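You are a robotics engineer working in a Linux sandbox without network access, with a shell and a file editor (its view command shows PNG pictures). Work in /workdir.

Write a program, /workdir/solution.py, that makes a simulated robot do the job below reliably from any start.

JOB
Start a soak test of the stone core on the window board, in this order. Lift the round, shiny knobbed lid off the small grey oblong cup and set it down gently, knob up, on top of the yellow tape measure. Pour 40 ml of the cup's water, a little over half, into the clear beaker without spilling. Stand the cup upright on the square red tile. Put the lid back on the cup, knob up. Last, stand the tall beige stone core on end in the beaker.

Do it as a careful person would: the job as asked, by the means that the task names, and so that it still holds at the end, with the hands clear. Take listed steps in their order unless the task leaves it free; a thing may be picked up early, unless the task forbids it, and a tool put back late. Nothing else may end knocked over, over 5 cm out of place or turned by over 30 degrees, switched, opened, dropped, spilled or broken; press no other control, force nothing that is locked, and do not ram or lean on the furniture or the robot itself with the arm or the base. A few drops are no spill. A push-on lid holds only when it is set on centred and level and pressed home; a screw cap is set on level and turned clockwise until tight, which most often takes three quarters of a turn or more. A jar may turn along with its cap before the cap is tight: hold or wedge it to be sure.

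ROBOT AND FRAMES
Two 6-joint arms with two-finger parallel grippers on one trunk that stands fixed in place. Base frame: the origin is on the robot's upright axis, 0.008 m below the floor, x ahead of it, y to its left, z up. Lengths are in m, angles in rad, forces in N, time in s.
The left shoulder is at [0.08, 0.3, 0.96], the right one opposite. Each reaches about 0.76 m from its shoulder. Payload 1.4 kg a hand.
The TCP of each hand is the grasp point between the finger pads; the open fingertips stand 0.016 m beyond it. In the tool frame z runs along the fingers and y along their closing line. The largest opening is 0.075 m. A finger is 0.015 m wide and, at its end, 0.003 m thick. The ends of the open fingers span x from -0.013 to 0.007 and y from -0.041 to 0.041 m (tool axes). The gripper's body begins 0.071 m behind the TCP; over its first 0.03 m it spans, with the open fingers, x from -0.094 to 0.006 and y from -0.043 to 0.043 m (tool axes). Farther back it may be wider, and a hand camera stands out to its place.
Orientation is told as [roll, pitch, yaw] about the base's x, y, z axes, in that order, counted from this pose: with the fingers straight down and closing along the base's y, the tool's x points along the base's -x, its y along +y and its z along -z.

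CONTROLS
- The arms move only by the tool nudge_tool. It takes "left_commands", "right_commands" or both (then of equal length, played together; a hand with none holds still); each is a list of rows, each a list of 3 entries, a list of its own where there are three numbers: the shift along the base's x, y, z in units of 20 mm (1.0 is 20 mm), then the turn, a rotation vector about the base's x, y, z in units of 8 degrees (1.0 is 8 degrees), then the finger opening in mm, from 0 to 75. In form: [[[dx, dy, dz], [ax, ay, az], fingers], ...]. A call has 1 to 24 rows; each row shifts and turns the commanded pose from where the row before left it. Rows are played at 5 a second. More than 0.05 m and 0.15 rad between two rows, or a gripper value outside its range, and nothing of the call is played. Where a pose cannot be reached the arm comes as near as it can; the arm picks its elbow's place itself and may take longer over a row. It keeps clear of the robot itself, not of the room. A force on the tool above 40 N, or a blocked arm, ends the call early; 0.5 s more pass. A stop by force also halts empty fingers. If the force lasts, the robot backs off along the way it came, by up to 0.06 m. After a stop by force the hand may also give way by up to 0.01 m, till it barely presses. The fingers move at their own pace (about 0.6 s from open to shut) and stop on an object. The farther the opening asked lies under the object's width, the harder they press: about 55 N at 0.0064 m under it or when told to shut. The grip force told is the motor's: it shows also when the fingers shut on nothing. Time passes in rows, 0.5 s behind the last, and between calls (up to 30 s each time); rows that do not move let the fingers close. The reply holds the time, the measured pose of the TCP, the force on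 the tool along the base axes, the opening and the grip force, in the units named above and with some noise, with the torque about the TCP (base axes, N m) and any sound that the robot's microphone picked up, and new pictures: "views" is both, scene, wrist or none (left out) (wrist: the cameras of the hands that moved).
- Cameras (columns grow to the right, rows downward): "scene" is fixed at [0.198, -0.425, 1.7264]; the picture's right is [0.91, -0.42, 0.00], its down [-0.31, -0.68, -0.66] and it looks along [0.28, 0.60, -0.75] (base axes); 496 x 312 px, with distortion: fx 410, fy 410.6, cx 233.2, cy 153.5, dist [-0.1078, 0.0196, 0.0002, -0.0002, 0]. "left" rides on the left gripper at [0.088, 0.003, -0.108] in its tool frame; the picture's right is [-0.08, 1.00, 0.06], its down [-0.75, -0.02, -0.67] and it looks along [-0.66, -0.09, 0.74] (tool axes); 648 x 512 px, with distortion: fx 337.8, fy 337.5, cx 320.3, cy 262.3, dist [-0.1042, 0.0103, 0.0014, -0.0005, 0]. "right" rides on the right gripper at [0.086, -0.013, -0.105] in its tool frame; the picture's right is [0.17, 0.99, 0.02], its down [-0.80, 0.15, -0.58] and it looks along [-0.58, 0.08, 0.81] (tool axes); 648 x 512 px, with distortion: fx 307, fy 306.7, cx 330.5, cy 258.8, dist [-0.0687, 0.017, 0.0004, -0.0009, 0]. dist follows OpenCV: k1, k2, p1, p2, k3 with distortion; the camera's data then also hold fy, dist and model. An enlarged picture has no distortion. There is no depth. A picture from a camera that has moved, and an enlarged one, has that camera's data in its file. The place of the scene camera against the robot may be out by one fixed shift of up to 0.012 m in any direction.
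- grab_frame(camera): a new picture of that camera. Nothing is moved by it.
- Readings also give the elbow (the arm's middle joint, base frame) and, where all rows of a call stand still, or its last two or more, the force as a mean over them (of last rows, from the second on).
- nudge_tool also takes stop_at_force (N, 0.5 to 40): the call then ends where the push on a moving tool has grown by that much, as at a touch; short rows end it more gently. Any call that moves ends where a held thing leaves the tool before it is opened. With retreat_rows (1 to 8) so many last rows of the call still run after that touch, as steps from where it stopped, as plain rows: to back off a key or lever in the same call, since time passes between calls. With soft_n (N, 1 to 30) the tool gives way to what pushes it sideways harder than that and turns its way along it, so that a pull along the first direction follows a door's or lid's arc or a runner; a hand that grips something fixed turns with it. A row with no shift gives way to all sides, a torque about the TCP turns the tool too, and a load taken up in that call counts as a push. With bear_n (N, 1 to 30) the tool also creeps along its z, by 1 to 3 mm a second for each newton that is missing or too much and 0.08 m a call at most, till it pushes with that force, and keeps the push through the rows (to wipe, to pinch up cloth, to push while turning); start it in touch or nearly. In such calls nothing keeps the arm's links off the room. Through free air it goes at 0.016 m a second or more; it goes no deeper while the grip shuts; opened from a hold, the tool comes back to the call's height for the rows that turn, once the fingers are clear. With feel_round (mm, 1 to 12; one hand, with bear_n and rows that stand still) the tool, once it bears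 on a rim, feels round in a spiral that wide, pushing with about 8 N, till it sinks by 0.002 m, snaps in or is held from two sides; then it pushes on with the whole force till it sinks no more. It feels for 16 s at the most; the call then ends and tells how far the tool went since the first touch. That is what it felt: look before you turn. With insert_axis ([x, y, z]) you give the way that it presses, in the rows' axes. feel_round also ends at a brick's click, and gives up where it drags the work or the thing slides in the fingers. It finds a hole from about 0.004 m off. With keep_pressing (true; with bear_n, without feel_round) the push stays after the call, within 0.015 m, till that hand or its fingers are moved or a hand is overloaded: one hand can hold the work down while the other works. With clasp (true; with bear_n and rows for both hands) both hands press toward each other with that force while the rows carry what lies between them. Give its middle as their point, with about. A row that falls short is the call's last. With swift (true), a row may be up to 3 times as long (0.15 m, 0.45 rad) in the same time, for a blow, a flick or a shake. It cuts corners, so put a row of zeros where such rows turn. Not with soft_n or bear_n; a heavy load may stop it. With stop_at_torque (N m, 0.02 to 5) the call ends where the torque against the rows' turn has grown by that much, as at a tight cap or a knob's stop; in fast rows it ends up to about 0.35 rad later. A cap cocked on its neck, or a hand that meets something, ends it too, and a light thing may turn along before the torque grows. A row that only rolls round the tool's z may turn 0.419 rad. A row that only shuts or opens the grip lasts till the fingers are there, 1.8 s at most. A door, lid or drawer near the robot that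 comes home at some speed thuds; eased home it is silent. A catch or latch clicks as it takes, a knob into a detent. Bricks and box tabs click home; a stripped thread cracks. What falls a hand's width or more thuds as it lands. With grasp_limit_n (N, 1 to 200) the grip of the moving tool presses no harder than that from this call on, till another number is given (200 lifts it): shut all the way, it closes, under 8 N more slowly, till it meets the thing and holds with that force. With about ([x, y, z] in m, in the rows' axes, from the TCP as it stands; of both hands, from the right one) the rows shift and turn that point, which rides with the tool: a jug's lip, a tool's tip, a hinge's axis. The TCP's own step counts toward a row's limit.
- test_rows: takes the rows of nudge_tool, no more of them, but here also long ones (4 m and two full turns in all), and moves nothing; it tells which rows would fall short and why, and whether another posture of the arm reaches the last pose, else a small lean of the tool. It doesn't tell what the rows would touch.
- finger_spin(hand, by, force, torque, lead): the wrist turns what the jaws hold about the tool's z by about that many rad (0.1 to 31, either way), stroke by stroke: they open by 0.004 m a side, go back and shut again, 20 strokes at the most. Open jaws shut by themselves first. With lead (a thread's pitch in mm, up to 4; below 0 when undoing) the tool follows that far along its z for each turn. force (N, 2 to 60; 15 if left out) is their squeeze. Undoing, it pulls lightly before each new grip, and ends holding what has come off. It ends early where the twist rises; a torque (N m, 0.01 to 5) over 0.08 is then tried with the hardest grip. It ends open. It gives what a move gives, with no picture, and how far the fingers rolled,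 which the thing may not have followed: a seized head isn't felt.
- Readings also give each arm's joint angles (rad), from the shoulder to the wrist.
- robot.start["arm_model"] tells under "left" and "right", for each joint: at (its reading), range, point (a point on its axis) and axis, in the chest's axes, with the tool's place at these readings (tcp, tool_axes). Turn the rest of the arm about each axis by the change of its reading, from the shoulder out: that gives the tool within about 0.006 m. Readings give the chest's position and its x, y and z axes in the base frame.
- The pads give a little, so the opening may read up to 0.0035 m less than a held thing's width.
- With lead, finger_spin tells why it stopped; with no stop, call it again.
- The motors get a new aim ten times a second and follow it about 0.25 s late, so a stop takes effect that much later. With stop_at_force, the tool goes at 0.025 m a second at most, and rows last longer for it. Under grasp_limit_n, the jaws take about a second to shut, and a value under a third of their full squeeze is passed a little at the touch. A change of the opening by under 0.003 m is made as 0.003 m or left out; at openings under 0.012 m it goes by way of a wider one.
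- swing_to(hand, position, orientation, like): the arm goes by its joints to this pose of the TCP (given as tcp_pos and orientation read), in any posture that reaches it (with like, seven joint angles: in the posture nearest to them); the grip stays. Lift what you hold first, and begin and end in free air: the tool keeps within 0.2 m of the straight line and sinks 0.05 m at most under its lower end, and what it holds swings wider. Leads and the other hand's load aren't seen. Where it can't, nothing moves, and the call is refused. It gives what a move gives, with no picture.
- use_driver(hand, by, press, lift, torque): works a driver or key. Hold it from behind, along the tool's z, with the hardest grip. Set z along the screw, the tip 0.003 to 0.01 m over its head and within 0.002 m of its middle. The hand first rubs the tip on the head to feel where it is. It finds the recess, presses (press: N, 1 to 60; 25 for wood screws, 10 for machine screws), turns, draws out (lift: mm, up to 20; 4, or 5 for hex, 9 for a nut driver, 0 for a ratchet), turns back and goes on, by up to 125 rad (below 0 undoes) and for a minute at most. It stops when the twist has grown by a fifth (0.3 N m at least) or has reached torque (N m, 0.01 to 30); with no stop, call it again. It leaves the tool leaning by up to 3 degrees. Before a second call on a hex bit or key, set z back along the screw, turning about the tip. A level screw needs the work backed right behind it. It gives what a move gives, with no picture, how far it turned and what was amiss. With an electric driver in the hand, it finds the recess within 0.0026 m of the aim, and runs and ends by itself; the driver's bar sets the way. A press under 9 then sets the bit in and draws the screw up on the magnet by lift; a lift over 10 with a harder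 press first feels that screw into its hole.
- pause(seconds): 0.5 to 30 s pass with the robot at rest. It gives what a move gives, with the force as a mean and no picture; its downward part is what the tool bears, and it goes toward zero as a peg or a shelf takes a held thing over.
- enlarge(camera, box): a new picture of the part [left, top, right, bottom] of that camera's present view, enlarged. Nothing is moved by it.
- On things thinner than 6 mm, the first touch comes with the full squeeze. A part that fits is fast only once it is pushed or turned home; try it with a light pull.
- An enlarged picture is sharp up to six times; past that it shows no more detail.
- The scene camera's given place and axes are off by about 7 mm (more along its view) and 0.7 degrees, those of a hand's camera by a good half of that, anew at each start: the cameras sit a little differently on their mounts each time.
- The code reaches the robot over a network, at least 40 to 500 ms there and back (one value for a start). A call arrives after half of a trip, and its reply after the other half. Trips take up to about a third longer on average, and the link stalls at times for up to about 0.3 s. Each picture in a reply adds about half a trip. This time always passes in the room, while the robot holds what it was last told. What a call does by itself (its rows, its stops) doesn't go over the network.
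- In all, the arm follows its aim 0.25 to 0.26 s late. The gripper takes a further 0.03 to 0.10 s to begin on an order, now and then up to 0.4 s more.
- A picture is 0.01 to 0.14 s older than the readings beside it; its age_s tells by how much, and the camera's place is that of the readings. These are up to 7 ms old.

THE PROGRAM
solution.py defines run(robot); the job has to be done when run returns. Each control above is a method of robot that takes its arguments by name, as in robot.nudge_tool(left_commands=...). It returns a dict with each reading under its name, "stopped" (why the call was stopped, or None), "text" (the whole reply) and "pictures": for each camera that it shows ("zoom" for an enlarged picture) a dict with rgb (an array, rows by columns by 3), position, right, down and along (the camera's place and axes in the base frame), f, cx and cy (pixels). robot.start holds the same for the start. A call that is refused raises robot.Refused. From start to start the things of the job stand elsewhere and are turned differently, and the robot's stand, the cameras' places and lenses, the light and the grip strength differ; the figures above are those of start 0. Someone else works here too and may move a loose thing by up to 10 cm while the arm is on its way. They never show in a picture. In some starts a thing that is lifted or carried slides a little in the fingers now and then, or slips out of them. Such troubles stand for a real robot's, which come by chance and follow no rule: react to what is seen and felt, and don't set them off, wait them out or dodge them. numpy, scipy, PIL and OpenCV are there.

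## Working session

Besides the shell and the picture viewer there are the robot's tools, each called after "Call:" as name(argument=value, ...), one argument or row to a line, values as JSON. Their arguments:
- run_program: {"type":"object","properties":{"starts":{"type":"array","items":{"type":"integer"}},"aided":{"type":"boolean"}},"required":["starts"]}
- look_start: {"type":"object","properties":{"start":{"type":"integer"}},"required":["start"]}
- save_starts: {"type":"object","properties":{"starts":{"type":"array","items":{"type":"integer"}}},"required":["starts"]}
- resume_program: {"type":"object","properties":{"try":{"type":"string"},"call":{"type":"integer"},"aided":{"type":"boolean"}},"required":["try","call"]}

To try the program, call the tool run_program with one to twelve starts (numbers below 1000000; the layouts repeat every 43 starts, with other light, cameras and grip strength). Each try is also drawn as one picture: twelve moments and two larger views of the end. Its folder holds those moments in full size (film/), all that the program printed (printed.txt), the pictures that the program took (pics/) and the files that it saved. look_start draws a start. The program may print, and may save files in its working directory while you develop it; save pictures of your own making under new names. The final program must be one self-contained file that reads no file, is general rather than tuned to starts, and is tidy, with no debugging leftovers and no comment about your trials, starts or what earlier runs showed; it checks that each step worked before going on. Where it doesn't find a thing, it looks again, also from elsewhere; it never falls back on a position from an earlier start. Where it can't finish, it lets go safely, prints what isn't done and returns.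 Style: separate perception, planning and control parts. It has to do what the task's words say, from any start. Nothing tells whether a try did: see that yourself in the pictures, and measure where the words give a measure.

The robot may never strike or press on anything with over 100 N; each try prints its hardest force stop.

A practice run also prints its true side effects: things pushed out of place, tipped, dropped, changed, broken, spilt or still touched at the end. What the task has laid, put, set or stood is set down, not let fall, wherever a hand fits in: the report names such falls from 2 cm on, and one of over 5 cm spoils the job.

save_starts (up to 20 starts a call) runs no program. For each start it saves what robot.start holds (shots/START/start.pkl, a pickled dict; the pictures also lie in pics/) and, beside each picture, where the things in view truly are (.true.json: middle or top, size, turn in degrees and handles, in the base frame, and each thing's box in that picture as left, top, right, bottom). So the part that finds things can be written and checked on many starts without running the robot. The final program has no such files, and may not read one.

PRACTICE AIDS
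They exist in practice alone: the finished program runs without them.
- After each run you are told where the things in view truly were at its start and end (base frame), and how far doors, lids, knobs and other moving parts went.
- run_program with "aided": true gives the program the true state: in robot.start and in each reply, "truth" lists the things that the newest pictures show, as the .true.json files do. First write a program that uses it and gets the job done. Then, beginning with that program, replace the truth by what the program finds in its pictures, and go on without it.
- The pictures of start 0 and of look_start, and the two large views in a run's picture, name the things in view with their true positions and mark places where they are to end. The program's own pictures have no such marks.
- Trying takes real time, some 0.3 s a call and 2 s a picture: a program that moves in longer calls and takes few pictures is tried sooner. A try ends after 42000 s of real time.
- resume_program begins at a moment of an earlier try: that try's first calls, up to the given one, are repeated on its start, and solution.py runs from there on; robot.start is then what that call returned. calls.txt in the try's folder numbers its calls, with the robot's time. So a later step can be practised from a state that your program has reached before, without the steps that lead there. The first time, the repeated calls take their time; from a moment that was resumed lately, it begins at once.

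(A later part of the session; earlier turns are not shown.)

```bash
cd /workdir && cat src/30_views* src/35_board*
```

```text
# ======================================================================================
# Perception: pictures, and fitting outlines to their edges
# ======================================================================================

class Lens:
    """A camera's projection."""

    def __init__(self, picture):
        self.focal = np.array([picture["f"], picture.get("fy", picture["f"])], float)
        self.centre = np.array([picture["cx"], picture["cy"]], float) - 0.5
        self.bend = [float(k) for k in picture.get("dist", np.zeros(4))[:4]]
        self.size = np.array(picture["rgb"].shape[1::-1])

    def _distort(self, flat):
        k1, k2, p1, p2 = self.bend
        x, y = flat[..., 0], flat[..., 1]
        r = x * x + y * y
        gain = 1 + r * (k1 + k2 * r)
        return np.stack([x * gain + 2 * p1 * x * y + p2 * (r + 2 * x * x),
                         y * gain + p1 * (r + 2 * y * y) + 2 * p2 * x * y], -1)

    def pixels(self, points):
        """Pixels of points in the camera's frame; what lies behind falls outside the picture."""
        depth = np.maximum(points[..., 2], 0.5 * np.hypot(points[..., 0], points[..., 1]) + 1e-9)
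        flat = self._distort(points[..., :2] / depth[..., None])
        return np.where((depth > points[..., 2])[..., None], -1e3, flat * self.focal + self.centre)

    def rays(self, pixels):
        """The lines of sight through pixels, in the camera's frame."""
        flat = seen = (pixels - self.centre) / self.focal
        for _ in range(10 if any(self.bend) else 0):
            flat = np.clip(flat + seen - self._distort(flat), -2, 2)
        return np.concatenate([flat, np.ones_like(flat[..., :1])], -1)

    def frames(self, pixels, border=3):
        """Whether pixels lie in the picture."""
        return ((pixels >= border) & (pixels < self.size - border)).all(-1)


def camera_pose(picture):
    """The camera's pose as a picture's data give it."""
    axes = np.column_stack([picture["right"], picture["down"], picture["along"]])
    return pose(picture["position"], Rotation.from_matrix(axes).as_matrix())


class View:
    """A picture from a hand's camera, with what is known of that hand."""

    def __init__(self, picture, errors, posture):
        self.rgb = picture["rgb"]
        self.lens = Lens(picture)
        self.given = camera_pose(picture)
        self.errors, self.posture = errors, posture
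        self.place()

    def place(self):
        """Work out the true poses of the camera and its tool from the errors known by now."""
        self.pose, self.tool = self.errors.correct(self.given, self.posture)

    def carried_to(self, tool):
        """The view, as if its tool had this pose."""
        view = copy(self)
        view.pose, view.tool = tool @ inv(self.tool) @ self.pose, tool
        return view

    @property
    def eye(self):
        return self.pose[:3, 3]

    def scale(self, point):
        """Pixels to the metre at a point."""
        return self.lens.focal[0] / norm(point - self.eye)

    @cached_property
    def tones(self):
        """The picture's smoothed logarithm, in which contrasts don't depend on the light."""
        return cv2.GaussianBlur(np.log(self.rgb.astype(np.float32) + 20), (0, 0), 0.7)

    def normals(self, points, tangents):
        """The directions in the picture that lie across edges, to their left."""
        along = self.project(points + 1e-4 * tangents) - self.project(points)
        return along[..., ::-1] * [1, -1] / (norm(along, axis=-1, keepdims=True) + 1e-12)

    def project(self, points):
        return self.lens.pixels((points - self.eye) @ self.pose[:3, :3])

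    def cast(self, rays, height):
        """Where lines of sight meet a level plane."""
        rays = rays @ self.pose[:3, :3].T
        return self.eye + rays * ((self.eye[2] - height) / np.maximum(-rays[..., 2:], 1e-3))

    def sees(self, points, screens=()):
        """Whether points show in the picture, hidden neither by the hand nor by the screens."""
        seen, into_tool = self.lens.frames(self.project(points)), inv(self.tool)
        for solid in screens:
            seen[seen] = ~solid.hides(self.eye, points[seen])
        for solid in hand_solids(round(self.posture.opening, 3)):
            seen[seen] = ~solid.hides(apply(into_tool, self.eye), apply(into_tool, points[seen]))
        return seen


def sample(image, pixels):
    """An image's values at a two-dimensional array of pixels."""
    return cv2.remap(image, pixels.astype(np.float32), None, cv2.INTER_LINEAR,
                     borderMode=cv2.BORDER_REPLICATE)


class EdgeProbe:
    """The picture's edges that lie across an expected outline, near each of its points."""

    STEP = 0.5

    def __init__(self, view, outline, reach):
        points, tangents, shades = outline
        self.view, self.points = view, points
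        self.pixels = view.project(points)
        self.normals = view.normals(points, tangents)
        along = self.normals[:, ::-1] * [1, -1]
        offsets = np.arange(-reach - 1, reach + 1.01, self.STEP)
        spots = self.pixels[:, None] + offsets[:, None] * self.normals[:, None]
        left, middle, right = (sample(view.tones, spots + shift * along[:, None])
                               for shift in (-1.5, 0, 1.5))
        change = np.gradient((left + middle + right) / 3, self.STEP, axis=1)
        across = norm(change, axis=2) * (change.sum(2) * shades[:, None] <= 0)
        askew = norm(right - left, axis=2) / 3
        before, here, after = across[:, :-2], across[:, 1:-1], across[:, 2:]
        peak = (here > before) & (here >= after)
        fine = 0.5 * (after - before) / np.maximum(2 * here - before - after, 1e-9)
        self.offsets = offsets[1:-1] + self.STEP * np.where(peak, fine, 0)
        self.weights = peak * here**2 / (here**2 + 0.03**2 + (3 * askew[:, 1:-1])**2)

    def nearest(self, expected, width):
        """For each point, the offset of the edges near the expected one, and their weight."""
        weights = self.weights * np.exp(-0.5 * ((self.offsets - expected[:, None]) / width)**2)
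        total = weights.sum(1)
        return (weights * self.offsets).sum(1) / (total + 1e-9), total

    def slopes(self, centre, freedoms):
        """How far each point moves across the outline (pixels) with each freedom."""
        moves = freedoms[:, None, :3] + np.cross(freedoms[:, None, 3:], self.points - centre)
        moved = self.view.project(self.points + 1e-3 * moves) - self.pixels
        return (moved * self.normals).sum(-1).T / 1e-3


@dataclass
class Fit:
    """A fitted pose, with three measures from 0 to 1.

    shown: the share of the outline in view. score: how clear and near the edges are along it.
    support: the share of it that has an edge, in the direction where that is least.
    """
    pose: np.ndarray
    shown: float = 0.0
    score: float = 0.0
    support: float = 0.0

    @classmethod
    def judged(cls, frame, shown, weights, normals):
        borne = normals[weights > 0.15]
        shares = np.linalg.solve(normals.T @ normals + 0.5 * np.eye(2), borne.T @ borne)
        return cls(frame, shown, np.minimum(weights, 1).mean(), np.linalg.eigvals(shares).real.min())


def doubled(normals):
    """Directions as vectors of twice their angle, which are the same for both ways."""
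    x, y = normals[..., 0], normals[..., 1]
    return np.stack([x * x - y * y, 2 * x * y], -1)


def grain(tones, blur):
    """The doubled direction across the edge at each pixel; nearly 1 long where it is clear."""
    tones = cv2.GaussianBlur(tones, (0, 0), blur)
    x, y = (cv2.Scharr(tones, -1, 1 - k, k, scale=blur / 32) for k in (0, 1))
    xx, yy, xy = (cv2.transform(a * b, np.ones((1, 3))) for a, b in ((x, x), (y, y), (x, y)))
    strength = xx + yy + 0.02**2
    return cv2.GaussianBlur(cv2.merge([(xx - yy) / strength, 2 * xy / strength]), (0, 0), blur)


class OutlineFitter:
    """Moves a frame until its outline lies on the edges in some views.

    outline(eye) gives points and tangents in the frame. Each row of freedoms is a step that the
    frame may take, as long as it is likely to be. Screens hide parts of it; None hides nothing.
    """

    def __init__(self, outline, views, freedoms, screens=()):
        self.outline, self.views, self.freedoms, self.screens = outline, views, freedoms, screens

    def fit(self, frame):
        """The best pose as far from the given one as the freedoms let it be."""
        return max(self.refine(frame), self.refine(self._search(frame)), key=lambda fit: fit.score)

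    def _sightings(self, frame):
        for view in self.views:
            points, tangents, shades = self.outline(apply(inv(frame), view.eye))
            points, tangents = apply(frame, points), tangents @ frame[:3, :3].T
            seen = (view.lens.frames(view.project(points)) if self.screens is None
                    else view.sees(points, self.screens))
            if seen.sum() >= 10:
                yield view, (points[seen], tangents[seen], shades[seen]), seen.mean()

    def _search(self, frame):
        """Try many poses, widely at first and then around the best."""
        random, best = np.random.default_rng(0), np.zeros(len(self.freedoms))
        reach = norm(self.freedoms[:, :3], axis=1).max()
        for spread in (1.0, 0.3):
            tries = best + spread * random.standard_normal((400, len(best)))
            moves = nudged(frame, tries @ self.freedoms) @ inv(frame)
            scores = -0.2 * (tries**2).sum(1)
            for view, (points, tangents, _), _ in self._sightings(frame):
                points, tangents = points[::2], tangents[::2]
                blur = max(0.8, spread * reach * view.scale(frame[:3, 3]) / 7)
                pixels = np.clip(view.project(apply(moves, points)), 0, view.lens.size - 1)
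                (left, top), (right, bottom) = np.int32([pixels.min((0, 1)), pixels.max((0, 1))])
                found = sample(grain(view.tones[top:bottom + 2, left:right + 2], blur),
                               pixels - [left, top])
                scores += (found * doubled(view.normals(points, tangents))).sum((1, 2))
            best = tries[scores.argmax()]
        return nudged(frame, best @ self.freedoms)

    def refine(self, frame):
        """Draw each point of the outline to the edges next to it, by least squares."""
        fit, taken = Fit(frame), np.zeros(len(self.freedoms))
        for widths in ((2.5, 2.5, 2, 2, 1.5), (1.5, 1.2, 1, 1, 1)):
            sightings = list(self._sightings(frame))
            if not sightings:
                return fit
            probes = [EdgeProbe(view, outline, 6) for view, outline, _ in sightings]
            slopes = [probe.slopes(frame[:3, 3], self.freedoms) for probe in probes]
            step = np.zeros(len(taken))
            for width in widths:
                matrix, vector, found = np.eye(len(taken)), -taken, []
                for probe, slope in zip(probes, slopes):
                    offsets, weights = probe.nearest(slope @ step, width)
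                    found.append(weights)
                    weights = weights / (weights + 0.3)
                    matrix = matrix + slope.T @ (slope * weights[:, None])
                    vector = vector + slope.T @ (offsets * weights)
                step = np.linalg.solve(matrix, vector)
            frame, taken = nudged(frame, step @ self.freedoms), taken + step
            fit = Fit.judged(frame, max(shown for _, _, shown in sightings), np.concatenate(found),
                             np.vstack([probe.normals for probe in probes]))
        return fit
# ======================================================================================
# Perception: the board's pattern as the measure for cameras and arms
# ======================================================================================

class Chart:
    """A raster of a level plane in front of the robot: columns along x, rows along y."""

    CORNER, EXTENT = np.array([0.22, -0.45]), np.array([0.64, 1.12])

    def __init__(self, step):
        self.step = step
        self.size = tuple(np.round(self.EXTENT / step).astype(int).tolist())

    def places(self, cells, height):
        """The points at (column, row) pairs."""
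        return np.insert(self.CORNER + (cells + 0.5) * self.step, 2, height, axis=-1)

    def cells(self, points):
        """The (column, row) pairs of points."""
        return (points[..., :2] - self.CORNER) / self.step - 0.5

    def plane(self, height):
        """The points of all cells."""
        return self.places(np.dstack(np.meshgrid(*map(np.arange, self.size))), height)

    def draw(self, view, image, height, screens=()):
        """An image of a view as it looks from above on a plane, and where the plane shows."""
        points = Chart(0.008).plane(height)
        steep = view.eye[2] - height > 0.2 * norm(points - view.eye, axis=-1)
        seen = np.float32(steep & view.sees(points, screens))
        pixels = cv2.resize(np.float32(view.project(points)), self.size)
        return sample(image, pixels), cv2.resize(seen, self.size) > 0.999


FINE, COARSE = Chart(0.001), Chart(0.002)


def overhead_grain(views, height):
    """The views' mean grain on a level plane: only edges that lie in it stay sharp."""
    total, count = 0, 0.5
    for view in views:
        tones, seen = COARSE.draw(view, view.tones, height)
        seen = cv2.erode(np.float32(seen), None)[..., None]
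        total, count = total + grain(tones, 0.8) * seen, count + seen
    return total / count


class Pattern:
    """The fine pattern of the board from above, and where it is known."""

    HALF = 10

    def __init__(self, image, known):
        self.image, self.known = image, known

    @classmethod
    def of(cls, view, height, screens=()):
        tones, seen = FINE.draw(view, view.tones.mean(2), height, screens)
        fine = cv2.GaussianBlur(tones, (0, 0), 1) - cv2.GaussianBlur(tones, (0, 0), 4)
        return cls(np.uint8(np.clip(128 + 400 * fine, 0, 255)), seen)

    def match(self, other, reach):
        """Cells of this pattern, and the cells at most reach away where the other shows them."""
        size = 2 * self.HALF + 1
        shared = cv2.erode(np.uint8(self.known & other.known), np.ones((size, size)), borderValue=0)
        stride = max(10, int(np.sqrt(shared.sum() / 400)))
        padded = cv2.copyMakeBorder(other.image, *[reach] * 4, cv2.BORDER_REPLICATE)
        pairs = []
        for y, x in np.argwhere(shared[::stride, ::stride]) * stride - self.HALF:
            peak = self._peak(cv2.matchTemplate(
                padded[y:y + size + 2 * reach, x:x + size + 2 * reach],
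                self.image[y:y + size, x:x + size], cv2.TM_CCOEFF_NORMED))
            if peak is not None:
                pairs.append([[x, y], peak + [x, y] - reach])
        pairs = np.reshape(pairs, (-1, 2, 2)) + self.HALF
        if len(pairs) >= 15:
            agree = cv2.findHomography(pairs[:, 0], pairs[:, 1], cv2.RANSAC, 1.2)[1]
            pairs = pairs[agree.ravel() > 0]
        return (pairs[:, 0], pairs[:, 1]) if len(pairs) >= 15 else None

    @staticmethod
    def _peak(scores):
        _, best, _, (x, y) = cv2.minMaxLoc(scores)
        if best < 0.65 or min(x, y) == 0 or max(x, y) == len(scores) - 1:
            return None
        (a, b, c), (d, e, f), (g, h, i) = scores[y - 1:y + 2, x - 1:x + 2].tolist()
        skew = (c + g - a - i) / 4
        curvature = np.array([[2 * e - d - f, skew], [skew, 2 * e - b - h]])
        least, most = np.linalg.eigvalsh(curvature)
        if least < max(0.01, 0.08 * most):
            return None
        return [x, y] + np.linalg.solve(curvature, [(f - d) / 2, (h - b) / 2])

    def agrees(self, other):
        """Where both patterns show the same."""
        first, second = (np.float32(pattern.image) - 128 for pattern in (self, other))
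        both, one, two = (cv2.blur(a * b, (17, 17))
                          for a, b in ((first, second), (first, first), (second, second)))
        return self.known & other.known & (both > 0.35 * (one + two) + 7)


def estimate(values, covariance, misfit, rounds):
    """Update values and their covariance so that the misfits (rows of two) become small."""
    root, taken = np.linalg.cholesky(covariance), np.zeros(len(values))
    for _ in range(rounds):
        now = values + root @ taken
        errors = misfit(now)
        slopes = np.array([(misfit(now + 1e-3 * step) - errors).ravel() / 1e-3 for step in root.T])
        sizes = norm(errors, axis=1)
        weighted = slopes * np.repeat(1 / (1 + (sizes / np.median(sizes) / 3)**2), 2)
        matrix = np.eye(len(values)) + weighted @ slopes.T
        taken = taken - np.linalg.solve(matrix, taken + weighted @ errors.ravel())
    return values + root @ taken, root @ inv(matrix) @ root.T


def calibrate_mount(views):
    """Find how a hand's camera sits, from the fingers that all its views show alike."""
    view = views[0].carried_to(np.eye(4))
    view.rgb = sum(np.float32(each.rgb) for each in views) / len(views)
    chains = [chain for edges in FINGER_EDGES for chain in both_fingers(edges, view.posture.opening)]
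    outline = edge_points([(chain[:-1], chain[1:], 0) for chain in chains], 0.0015)
    fit = OutlineFitter(lambda eye: outline, [view], np.eye(6) * 0.004, None).fit(np.eye(4))
    if fit.score < 0.4:
        raise Trouble("the hand's camera doesn't show its fingers")
    mount = inv(fit.pose) @ nudged(np.eye(4), view.errors.values[ArmErrors.MOUNT])
    view.errors.values[ArmErrors.MOUNT] = step_between(np.eye(4), mount)


BOARD_DEPTH = 0.295


class Board:
    """The board's height, pattern and extent, from views of one hand, whose errors come with it."""

    def __init__(self, views, height):
        self.height = height
        errors = views[0].errors
        prior = np.r_[errors.values, height], np.diag(np.r_[errors.SPREAD, 0.04]**2)
        self._adopt(views, prior[0])
        for reach, apart in ((36, 2), (6, len(views))):
            links = self._links(views, reach, apart)
            if len(links) < 4:
                raise Trouble("the window board isn't in sight")
            values, covariance = estimate(*prior, partial(self._misfit, views, links), 5)
            self._adopt(views, values)
            errors.covariance = covariance[:-1, :-1]
        self.frame = self._corner(views)
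        self.pattern = self._mosaic(views)

    def _adopt(self, views, values):
        views[0].errors.values, self.height = values[:-1], values[-1]
        for view in views:
            view.place()

    def _links(self, views, reach, apart):
        """Pairs of views, with the first one's rays to spots and the second one's pixels of them."""
        patterns, links = [Pattern.of(view, self.height) for view in views], []
        for i, j in combinations(range(len(views)), 2):
            cells = patterns[i].match(patterns[j], reach) if j - i <= apart else None
            if cells:
                first, second = (view.project(FINE.places(spots, self.height))
                                 for view, spots in zip((views[i], views[j]), cells))
                links.append((views[i], views[i].lens.rays(first), views[j], second))
        return links

    def _misfit(self, views, links, values):
        self._adopt(views, values)
        return np.vstack([second.project(first.cast(rays, self.height)) - pixels
                          for first, rays, second, pixels in links]) / 3

    def _corner(self, views):
        """A frame at the right end of the board's front edge, with y along that edge."""
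        edges = overhead_grain(views, self.height)
        xs, ys = np.arange(0.2, 0.65, 0.002), np.arange(-0.5, 0.5, 0.004)
        lines = np.dstack(np.meshgrid(xs, ys, self.height))

        def strengths(rotation):
            found = sample(edges, COARSE.cells(lines @ rotation.T)) @ doubled(rotation[:, 0])
            return cv2.blur(found, (3, 1))

        rotation = max(about(2, np.arange(-15, 15, 0.3) * DEG),
                       key=lambda each: strengths(each).sum(0).max())
        found = strengths(rotation)
        front = found.sum(0).argmax()
        end = np.cumsum(found[:, front] - 0.6).argmin()
        return pose(rotation @ lines[end, front], rotation)

    def covers(self, points, border=0.0):
        """Whether points lie over the board."""
        x, y, _ = np.moveaxis(apply(inv(self.frame), points), -1, 0)
        return (x > border) & (x < BOARD_DEPTH - border) & (y > 0.4 * x + border)

    def _mosaic(self, views):
        """Blend the views where they agree: there the board lies bare."""
        patterns = [Pattern.of(view, self.height) for view in views]
        votes = np.zeros((len(views), *FINE.size[::-1]), np.uint8)
        for i, j in combinations(range(len(views)), 2):
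            votes[[i, j]] += patterns[i].agrees(patterns[j])
        total = votes.sum(0, dtype=np.float32)
        image = sum(np.float32(pattern.image) * count for pattern, count in zip(patterns, votes))
        return Pattern(np.uint8((image + 0.128) / (total + 0.001)),
                       (total >= 2) & self.covers(FINE.plane(self.height)))

    def align(self, view, screens, reach=10):
        """Correct the errors of a view's camera by the part of the board that it shows."""
        cells = self.pattern.match(Pattern.of(view, self.height, screens), reach)
        if cells is None:
            return False
        spots, seeming = (FINE.places(each, self.height) for each in cells)
        pixels, errors = view.project(seeming), view.errors

        def misfit(values):
            errors.values = values
            view.place()
            return (view.project(spots) - pixels) / 2

        errors.values, errors.covariance = estimate(
            errors.values, errors.covariance + np.diag(errors.DRIFT**2), misfit, 3)
        view.place()
        return True
```

```bash
cd /workdir && cat src/40_finding* src/50_planning*
```

```text
# ======================================================================================
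# Perception: finding the things
# ======================================================================================

def stencil(mark, yaw):
    """The grain of a turned ring, to lay over the overhead grain."""
    corners = mark @ about(2, yaw).T
    points, tangents, _ = edge_points([(corners, np.roll(corners, -1, 0), 0)], 0.0005)
    half = int(abs(corners[:, :2]).max() / COARSE.step) + 3
    columns, rows = np.round(points[:, :2] / COARSE.step).astype(int).T + half
    directions = doubled(tangents).mean(0) - doubled(tangents)
    image = np.zeros((2 * half + 1, 2 * half + 1, 2), np.float32)
    np.add.at(image, (rows, columns), directions / len(points))
    return cv2.GaussianBlur(image, (0, 0), 0.6)


def spot(shape, views, foot, area, count):
    """The likeliest poses of an upright shape with its foot at a height, by its marks."""
    yaws = [0] if shape.round else np.arange(0, 180, 7.5) * DEG
    scores = np.zeros((len(yaws), *area.shape), np.float32)
    for mark in shape.rings(shape.marks):
        edges = cv2.split(overhead_grain(views, foot + mark[0, 2]))
        for score, yaw in zip(scores, yaws):
            for image, kernel in zip(edges, cv2.split(stencil(mark, yaw))):
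                score += cv2.filter2D(image, -1, kernel, borderType=cv2.BORDER_CONSTANT)
    best = scores.max(0)
    rows, columns = np.nonzero(area & (best == cv2.dilate(best, np.ones((9, 9)))))
    return [pose(COARSE.places(np.array([columns[k], rows[k]]), foot),
                 about(2, yaws[scores[:, rows[k], columns[k]].argmax()]))
            for k in np.argsort(-best[rows, columns])[:count]]


def gauge(view, cup):
    """How much water stands in the upright cup, by the highest clear waterline in a view."""
    freedoms = np.diag([0.001, 0.001, 0.001, 0.002, 0.002, 0.01])
    frame = OutlineFitter(cup.shape.outline, [view], freedoms).refine(cup.pose).pose
    levels, scores = np.arange(HOLLOW.FLOOR + 0.001, 0.6 * HOLLOW.RIM, 0.0002), []
    for level in levels:
        corners = HOLLOW.waterline(level)
        points, tangents, shades = edge_points([(corners, np.roll(corners, -1, 0), -1)], 0.001)
        seen = HOLLOW.shows(apply(inv(frame), view.eye), points) & view.sees(apply(frame, points))
        scores.append(0)
        if seen.sum() >= 15:
            outline = apply(frame, points[seen]), tangents[seen] @ frame[:3, :3].T, shades[seen]
            probe = EdgeProbe(view, outline, 4)
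            telling = probe.slopes(cup.foot, np.eye(6)[[2]])[:, 0]**2
            scores[-1] = np.average(probe.nearest(np.zeros(seen.sum()), 1.2)[1], weights=telling)
    peaks = find_peaks(scores, height=max(0.2, 0.6 * max(scores)), prominence=0.05)[0]
    if not len(peaks):
        raise Trouble("the water in the cup doesn't show")
    return HOLLOW.volume(levels[peaks[-1]])


def seat(view, thing, grip):
    """A held thing's pose in the tool frame, from a view; as it was if the view doesn't tell."""
    freedoms = np.diag([0.004, 0.0005, 0.004, 0.01, 0.08, 0.01])
    freedoms[3:, :3] = np.cross(freedoms[3:, 3:], grip[:3, 3])
    fit = OutlineFitter(thing.shape.outline, [view.carried_to(np.eye(4))], freedoms).fit(grip)
    return fit.pose if fit.shown > 0.3 and fit.support > 0.4 else grip


class Scene:
    """The things on the board, kept up to date from every view."""

    def __init__(self, board):
        self.board = board
        self.tile = Thing("tile", TILE, 0.85)
        self.core = Thing("core", CORE, 0.7, width=0.056, force=60, mass=0.8)
        self.tape = Thing("tape measure", TAPE, 0.58)
        self.beaker = Thing("beaker", BEAKER, 0.48)
        self.lid = Thing("lid", LID, 0.64, width=0.019, force=20, mass=0.05)
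        self.cup = Thing("cup", CUP, 0.55, width=0.06, force=25, mass=0.12)
        self.things = [self.lid, self.cup, self.tape, self.core, self.beaker, self.tile]

    def screens(self, *ignored):
        """What may hide a thing."""
        return [solid for thing in self.things
                if not (thing.missing or thing in ignored or thing is self.beaker)
                for solid in thing.solids()]

    def obstacles(self, *ignored):
        """What a hand has to keep clear of. A missing thing may stand anywhere near its place."""
        frame, tall = self.board.frame, (-0.4, 0.9)
        left = max(apply(inv(frame) @ thing.pose, thing.shape.corners)[:, 1].max()
                   for thing in self.things)
        board = box((-0.005, 0.5), (0, 1.4), (-0.4, 0))
        window = box((BOARD_DEPTH, 0.6), (0, 1.4), tall)
        reveal = np.r_[box([0.04], (-0.7, 0.02), tall), box([0.3], (-0.7, 0.14), tall)]
        clutter = box((0.02, 0.3), (left + 0.005, 1.4), (0, 0.27))
        solids = [Solid(apply(frame, part)) for part in (board, window, reveal, clutter)]
        for thing in self.things:
            if thing.missing:
                around = np.r_[ring(0, 0.13, count=12), ring(thing.shape.height, 0.13, count=12)]
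                solids.append(Solid(thing.foot + around))
            elif thing not in ignored:
                solids += thing.solids()
        return solids

    def discover(self, views):
        """Find all things in views from all round, and the size of the tape measure."""
        for thing in 2 * self.things:
            if thing.missing:
                self.find(thing, views)
        fits = {}
        for self.tape.shape in map(TAPE.scaled, np.arange(0.94, 1.13, 0.015)):
            fits[self.tape.shape] = self._fitter(self.tape, views).refine(self._grounded(self.tape))
        self.tape.shape = max(fits, key=lambda shape: fits[shape].score)
        self.tape.pose = fits[self.tape.shape].pose

    def find(self, thing, views):
        """Look for a thing all over the board; tell whether it was found."""
        fitter = self._fitter(thing, views)
        area = self.board.covers(COARSE.plane(self.board.height), 0.005)
        fits = [fitter.refine(frame) for foot in self._footings(thing)
                for frame in spot(thing.shape, views, foot, area, 3)]
        fits = [fit for fit in fits if fit.shown > 0.5 and fit.support > thing.least]
        if fits:
            thing.pose, thing.missing = max(fits, key=lambda fit: fit.score).pose, False
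        return bool(fits)

    def update(self, view, held=None):
        """Learn from a new view; gives the things that it showed."""
        self.board.align(view, self.screens())
        return [thing for thing in self.things if thing is not held and self.check(thing, view)]

    def check(self, thing, view):
        """Follow a thing in a view; tell whether it was seen."""
        if thing.missing:
            return self.find(thing, [view])
        fit = self._fitter(thing, [view]).fit(self._grounded(thing))
        in_place = norm(fit.pose[:3, 3] - thing.foot) < 0.005
        if fit.shown > (0.3 if in_place else 0.5) and fit.support > thing.least - 0.12 * in_place:
            thing.pose = fit.pose
            return True
        thing.missing = fit.shown > 0.5
        return thing.missing and self.find(thing, [view])

    def _fitter(self, thing, views):
        freedoms = np.diag([0.005, 0.005, 0.0003, 0, 0, 0 if thing.shape.round else 0.08])
        return OutlineFitter(thing.shape.outline, views, freedoms, self.screens(thing))

    def _footings(self, thing):
        """The heights at which a thing may stand."""
        tile, cup = TILE.height, CUP.height
        rises = {self.lid: [cup, self.tape.shape.height, tile + cup, 0, tile],
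                 self.cup: [0, tile], self.core: [0, BEAKER_FLOOR]}
        return self.board.height + np.array(rises.get(thing, [0]))

    def _grounded(self, thing):
        """A thing's pose, set upright on the nearest footing."""
        footings = self._footings(thing)
        foot = footings[abs(footings - thing.foot[2]).argmin()]
        return pose([*thing.foot[:2], foot], about(2, bearing(thing.pose[:3, 0])))
# ======================================================================================
# Planning
# ======================================================================================

SPINS = pose(rotation=about(2, np.arange(0, 360, 10) * DEG))
STAND_OFF, LIFT = 0.07, 0.025
NO_CARGO = np.zeros((0, 3))


def backed(tools, distance=STAND_OFF):
    """Tool poses drawn back along their fingers."""
    return shifted(tools, -distance * tools[..., :3, 2])


def cheapest(options):
    return min(options, key=lambda option: option.cost)


def same_poses(thing):
    """The poses in which a thing looks just as it stands."""
    return thing.pose @ SPINS[::1 if thing.shape.round else len(SPINS) // 2]


def turned_like(thing, frame):
    """Of the poses in which a thing looks as it stands, the one that is turned like a frame."""
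    frames = same_poses(thing)
    return frames[(frames[:, :3, 0] @ frame[:3, 0]).argmax()]


def squared(grip):
    """A thing's pose in the tool frame, once the fingers have shut on it."""
    return pose(grip[:3, 3] * [1, 0, 1], about(1, np.arctan2(-grip[2, 0], grip[0, 0])))


def grasps(shape):
    """The tool's poses in a thing's frame for holding it, and their costs."""
    if shape is LID:
        pitch = np.arange(20, 66, 5)
        return backed(pose(0.022 * UP, aimed(pitch * DEG, 0)), 0.009), ((pitch - 35) / 20)**2
    if shape is CUP:
        square = grid(np.arange(10, 71, 10), 0, [-0.022, 0, 0.018], [0.056, 0.064])
        askew = grid([40, 50, 60], [-7, 7], [-0.022, 0], 0.06)
        pitch, skew, offset, height = np.hstack([square, askew])
        return (pose(np.c_[offset, 0 * offset, height], aimed(pitch * DEG, skew * DEG)),
                ((pitch - 40) / 50)**2 + (skew / 4)**2 + (offset / 0.035)**2 + 50 * (height - 0.056))
    pitch, height = grid(np.arange(30, 91, 10), [0.116, 0.128])
    return (pose(np.outer(height, UP), aimed(pitch * DEG, 0)),
            ((pitch - 50) / 50)**2 + (height - 0.116) / 0.04)


def pouring(beaker, side, heading, veer, tilt):
    """The cup's poses with its lip over the beaker, as low as the beaker's rim lets it be.

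    It is tilted toward a side of its own, which points to a heading; that veers as it tilts.
    """
    side, heading, tilt = np.broadcast_arrays(side, heading + veer * (1 - tilt), tilt)
    rotation = about(2, heading) @ about(1, tilt) @ about(2, -side)
    lip = HOLLOW.rim[(about(2, side)[..., 0] @ HOLLOW.rim.T).argmax(-1)]
    frames = pose(beaker.top - 0.01 * about(2, heading)[..., 0], rotation) @ pose(-lip)
    points = apply(frames, np.linspace(lip, lip * [0.93, 0.88, 0], 12, axis=-2)) - beaker.top
    outside = np.maximum(norm(points[..., :2], axis=-1) - 0.045, 0)
    return shifted(frames, UP * (0.011 - (points[..., 2] + outside).min(-1, keepdims=True)))


@dataclass
class Hold:
    """A thing's pose, the tool's pose in the thing's frame, and what that choice costs."""
    frame: np.ndarray
    grasp: np.ndarray
    cost: float


class Planner:
    """Weighs poses and ways for a hand and its cargo among obstacles."""

    def __init__(self, arm, obstacles, opening, cargo=NO_CARGO):
        self.linkage = arm.errors.linkage
        column = self.linkage.base + np.r_[ring(-0.3, 0.06, count=12), ring(0.1, 0.06, count=12)]
        self.obstacles = [*obstacles, Solid(DECK), Solid(column)]
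        stalk = np.linspace(arm.mount[:3, 3], MOTOR.mean(0), 5)
        self.points = np.vstack([*both_fingers(np.r_[FINGER, skin(FINGER, 0.03)], opening),
                                 skin(PALM, 0.04), MOTOR, stalk, apply(arm.mount, CAMERA), cargo])
        self.radii = np.r_[np.zeros(len(self.points)), [ARM_RADIUS] * 4]

    def _clearance(self, tools, joints):
        _, elbow, wrist, swivel = np.moveaxis(self.linkage.forward(joints)[1], -2, 0)
        links = np.stack([swivel, wrist, (3 * wrist + elbow) / 4, (wrist + elbow) / 2], -2)
        points = np.float32(np.concatenate([apply(tools, self.points), links], -2))
        return np.stack([(solid.distance(points, 0.08) - self.radii).min(-1)
                         for solid in self.obstacles], -1)

    def costs(self, paths, extra=0.0, most=12):
        """What each path costs in closeness to joint limits and obstacles; inf if it won't do.

        Only the most promising paths are tested for obstacles, more only if none of these do.
        """
        joints, spare = self.linkage.inverse(paths)
        spare = spare.min(-1)
        strain = np.where(spare > 0.02, extra + (0.08 / np.maximum(spare, 0.02))**2, np.inf)
        strain += 0.1 * (joints[..., 4:]**2).sum(-1).mean(-1)
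        costs, order = np.full(len(paths), np.inf), np.argsort(strain)[:np.isfinite(strain).sum()]
        for first in range(0, len(order), most):
            some = order[first:first + most]
            if strain[some[0]] > costs.min() - 0.5 * first / most:
                break
            room = self._clearance(paths[some], joints[some]).min(-2)
            crowding = ((0.016 / room)**2 - 0.16).sum(-1)
            costs[some] = np.where(room.min(-1) > 0.004, strain[some] + crowding, np.inf)
        return costs

    def allows(self, path):
        """Whether a path is just about within reach and clear."""
        joints, spare = self.linkage.inverse(path)
        return spare.min() > 0 and self._clearance(path, joints).min() > 0.001

    def hold(self, frames, choices, extra=0.0, rise=LIFT):
        """The best of a thing's poses and of its grasps, for taking it up or setting it down."""
        tools = (frames[:, None] @ choices).reshape(-1, 4, 4)
        stations = [backed(tools), backed(tools, STAND_OFF / 2), tools, shifted(tools, UP * rise)]
        costs = self.costs(np.stack(stations, 1), np.tile(extra, len(frames)))
        frame, grasp = divmod(costs.argmin(), len(choices))
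        return Hold(frames[frame], choices[grasp], costs.min())

    def pour(self, beaker, grasp):
        """The side, heading and veer for pouring with a grasp, and the cost."""
        ways = np.column_stack(grid(np.array([-58, -45, -32, 32, 45, 58]) * DEG,
                                    np.arange(0, 360, 20) * DEG, [-0.7, 0, 0.7]))
        frames = pouring(beaker, *ways.T[..., None], np.array([0, 30, 50, 69]) * DEG)
        costs = self.costs(frames @ grasp, abs(abs(ways[:, 0]) - 45 * DEG))
        return ways[costs.argmin()], costs.min()

    def route(self, start, goal):
        """A clear path: direct, or lifted, drawn in and turned into line with the arm."""
        paths = np.array([self._detour(start, goal, *how) for how in product(
            (-1, 0, 0.03, 0.06, 0.1, 0.15), (0, 0.05, 0.12, 0.22, 1), (0, 0.7))])
        runs = norm(np.diff(paths[..., :3, 3], axis=1, prepend=paths[:, :1, :3, 3]), axis=2).cumsum(1)
        joints, spares = self.linkage.inverse(paths)
        efforts = runs[:, -1] + 0.05 * abs(np.diff(joints, axis=1)).sum((1, 2))
        efforts[spares.min(1) < min(0.02, *spares[0, [0, -1]]) - 0.01] = np.inf
        best, least = None, np.inf
        for k in np.argsort(efforts):
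            if efforts[k] >= least:
                break
            cost = efforts[k] + self._risk(self._clearance(paths[k], joints[k]), runs[k, :, None])
            if cost < least:
                best, least = paths[k], cost
        if best is None:
            raise Trouble("there is no clear way for the hand")
        return best

    def _detour(self, start, goal, lift, pull, ease):
        base, height = self.linkage.base, max(start[2, 3], goal[2, 3]) + lift
        outward = [(end[:3, 3] - base) * [1, 1, 0] for end in (start, goal)]
        radius = max(norm(outward, axis=1).max() - pull, 0.21)
        first, second = (
            pose(end[:3, 3] + UP * max(height - end[2, 3], 0) + out * min(radius / norm(out) - 1, 0),
                 about(2, ease * np.arcsin(end[:3, 1] @ out / norm(out))) @ end[:3, :3])
            for end, out in zip((start, goal), outward))
        return np.vstack([line(start, first, count=8), arc(first, second, base),
                          line(second, goal, count=8)])

    @staticmethod
    def _risk(room, run):
        """A path has to have room, less so near its ends if these are tight."""
        wanted = np.minimum(np.minimum(room[0] + run / 5, room[-1] + (run[-1] - run) / 5), 0.027)
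        if (room < np.minimum(np.minimum(room[0], room[-1]) - 0.004, 0.005)).any():
            return np.inf
        return ((wanted - room).max(0)**2).sum() / 0.02**2

    def outlook(self, tools, shown, near):
        """Of poses that show these shares of something, a good one close to a pose."""
        away = step_between(near, tools)
        extra = (8 * norm(away[:, :3], axis=1) + norm(away[:, 3:], axis=1)
                 + np.where(shown > 0.55, 4 * (1 - shown), np.inf))
        costs = self.costs(tools[:, None], extra / 3)
        if np.isinf(costs.min()):
            raise Trouble("there is no place to look from")
        return tools[costs.argmin()]


def viewpoints(arm, target, level):
    """Tool poses with a target before the camera; with level, the hand keeps its tilt."""
    headings = bearing(target - arm.errors.linkage.base) + np.arange(-45, 46, 15) * DEG
    if level:
        rotation = arm.aim[:3, :3]
        rotations = about(2, headings + np.pi / 2 - bearing(rotation[:, 1])) @ rotation
    else:
        rotations = aimed(*grid(np.arange(10, 51, 8) * DEG, headings[1::2]))
    spots = grid([0.04, 0.01, -0.03], [-0.1, -0.05, 0, 0.05, 0.1], np.arange(0.03, 0.32, 0.04))
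    return (pose(target, rotations)[:, None] @ pose(-np.column_stack(spots))).reshape(-1, 4, 4)


@dataclass
class Place:
    """Where a thing is to stand: on a base, or without one at a spot of the board."""
    base: Thing = None
    spot: np.ndarray = None
    inside: bool = False

    @property
    def point(self):
        if self.base is None:
            return self.spot[:3, 3]
        return self.base.foot + BEAKER_FLOOR * UP if self.inside else self.base.top

    @property
    def rise(self):
        """How high over it a thing has to arrive."""
        return 0.11 if self.inside else LIFT

    def holds(self, thing):
        """Whether a thing stands there, well within the edges of the base."""
        if self.base is None:
            return norm(thing.foot - self.point) < 0.02
        off = abs((thing.foot - self.point) @ self.base.pose[:3, :3])
        leeway = {CUP: (0.008, 0.0045), TILE: (0.02, 0.02)}.get(self.base.shape, (0.011, 0.011))
        return not thing.missing and (off < (*leeway, 0.006)).all()

    def frames(self, thing):
        """The poses that a thing may have there."""
        if self.base is None:
            return same_poses(replace(thing, pose=self.spot))
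        return pose(self.point) @ SPINS


@dataclass
class Move:
    """An arm takes a thing with a hold, to bring it to a place."""
    arm: object
    thing: Thing
    hold: Hold
    place: Place
    cost: float


class Tactics:
    """Chooses the arm and the grasp for a task, and a move that makes way for it if need be."""

    SECOND_ARM, DETOUR = 1.0, 2.0

    def __init__(self, scene, arms):
        self.scene, self.arms = scene, arms

    def next_move(self, thing, place, pour=False):
        """The move that brings a thing to a place, or the one that has to come before it."""
        core = self.scene.core
        uses = {arm: self._uses(arm, thing, place, pour) + k * self.SECOND_ARM
                for k, arm in enumerate(self.arms)}
        fair = min(costs.min() for costs in uses.values()) + self.DETOUR + 1
        best = self._first_move(thing, place, uses, fair)
        if best.cost > fair + self.DETOUR and thing is not core:
            with core.supposed(pose()):
                freed = self._first_move(thing, place, uses, fair)

            def afterwards():
                hold = freed.hold
                again = self._planner(freed.arm, thing).hold(hold.frame[None], hold.grasp[None])
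                return freed.cost + again.cost

            if freed.cost + self.DETOUR < best.cost:
                best = cheapest([best, *self._detours(core, afterwards)])
        if np.isinf(best.cost):
            raise Trouble(f"no hand can bring the {thing.name} to its place")
        return best

    def _first_move(self, thing, place, uses, fair):
        """The thing goes to its place at once if that costs little, else maybe by a free spot."""
        def direct():
            holds = {arm: self._planner(arm, thing).hold(same_poses(thing), choices, costs)
                     for arm, costs in uses.items()}
            return cheapest(Move(arm, thing, hold, place, hold.cost) for arm, hold in holds.items())

        choices = grasps(thing.shape)[0]
        move = direct()
        if move.cost < fair:
            return move
        return cheapest([move, *self._detours(thing, lambda: direct().cost)])

    def _planner(self, arm, thing, cargo=NO_CARGO):
        return Planner(arm, self.scene.obstacles(thing), thing.opening, cargo)

    def _each_grasp(self, arm, thing, frames, rise=LIFT):
        planner = self._planner(arm, thing)
        return [planner.hold(frames, grasp[None], cost, rise)
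                for grasp, cost in zip(*grasps(thing.shape))]

    def _uses(self, arm, thing, place, pour):
        """What each grasp costs once the thing is in the hand."""
        holds = self._each_grasp(arm, thing, place.frames(thing), place.rise)
        for hold in holds:
            if pour and np.isfinite(hold.cost):
                planner = self._planner(arm, thing, apply(inv(hold.grasp), thing.shape.skin))
                hold.cost += planner.pour(self.scene.beaker, hold.grasp)[1]
        return np.array([hold.cost for hold in holds])

    def _detours(self, thing, afterwards):
        """Moves of a thing to free spots, each with the cost of what follows."""
        choices = grasps(thing.shape)[0]
        takes = {arm: self._each_grasp(arm, thing, same_poses(thing)) for arm in self.arms}
        planners = {arm: self._planner(arm, thing) for arm in self.arms}
        for frame, crowding in self._free_spots(thing):
            with thing.supposed(frame):
                place, later = Place(spot=frame), self.DETOUR + crowding + afterwards()
            for arm, holds in takes.items():
                put = planners[arm].hold(place.frames(thing), choices, [h.cost for h in holds])
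                hold = next(h for h in holds if np.array_equal(h.grasp, put.grasp))
                yield Move(arm, thing, hold, place, put.cost + later)

    def _free_spots(self, thing):
        """Poses on the bare board between the job's things, and how crowded each one is."""
        board = self.scene.board
        ends = [apply(inv(board.frame), each.foot)[1] for each in self.scene.things]
        points = apply(board.frame, np.column_stack(
            grid(np.arange(0.07, 0.24, 0.02), np.arange(min(ends) + 0.05, max(ends), 0.02), 0)))
        points = np.r_[[thing.foot], points]
        radius = norm(thing.shape.corners[:, :2], axis=1).max()
        room = np.min([solid.distance(points + 0.015 * UP, 0.12)
                       for solid in self.scene.obstacles(thing)[1:]], 0) - radius
        chosen = [] if thing.shape.round else [0]
        for k in np.argsort(-room + 0.05 * norm(points - thing.foot, axis=1)):
            if room[k] > 0.015 and all(norm(points[k] - points[j]) > 0.05 for j in chosen):
                chosen.append(k)
        between = np.mean([arm.errors.linkage.base for arm in self.arms], 0)
        return [(pose(points[k], about(2, bearing(points[k] - between) + yaw)), (0.02 / max(room[k], 0.005))**2)
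                for k in chosen[:14] for yaw in ([0] if thing.shape.round else [-0.6, 0, 0.6])]
```

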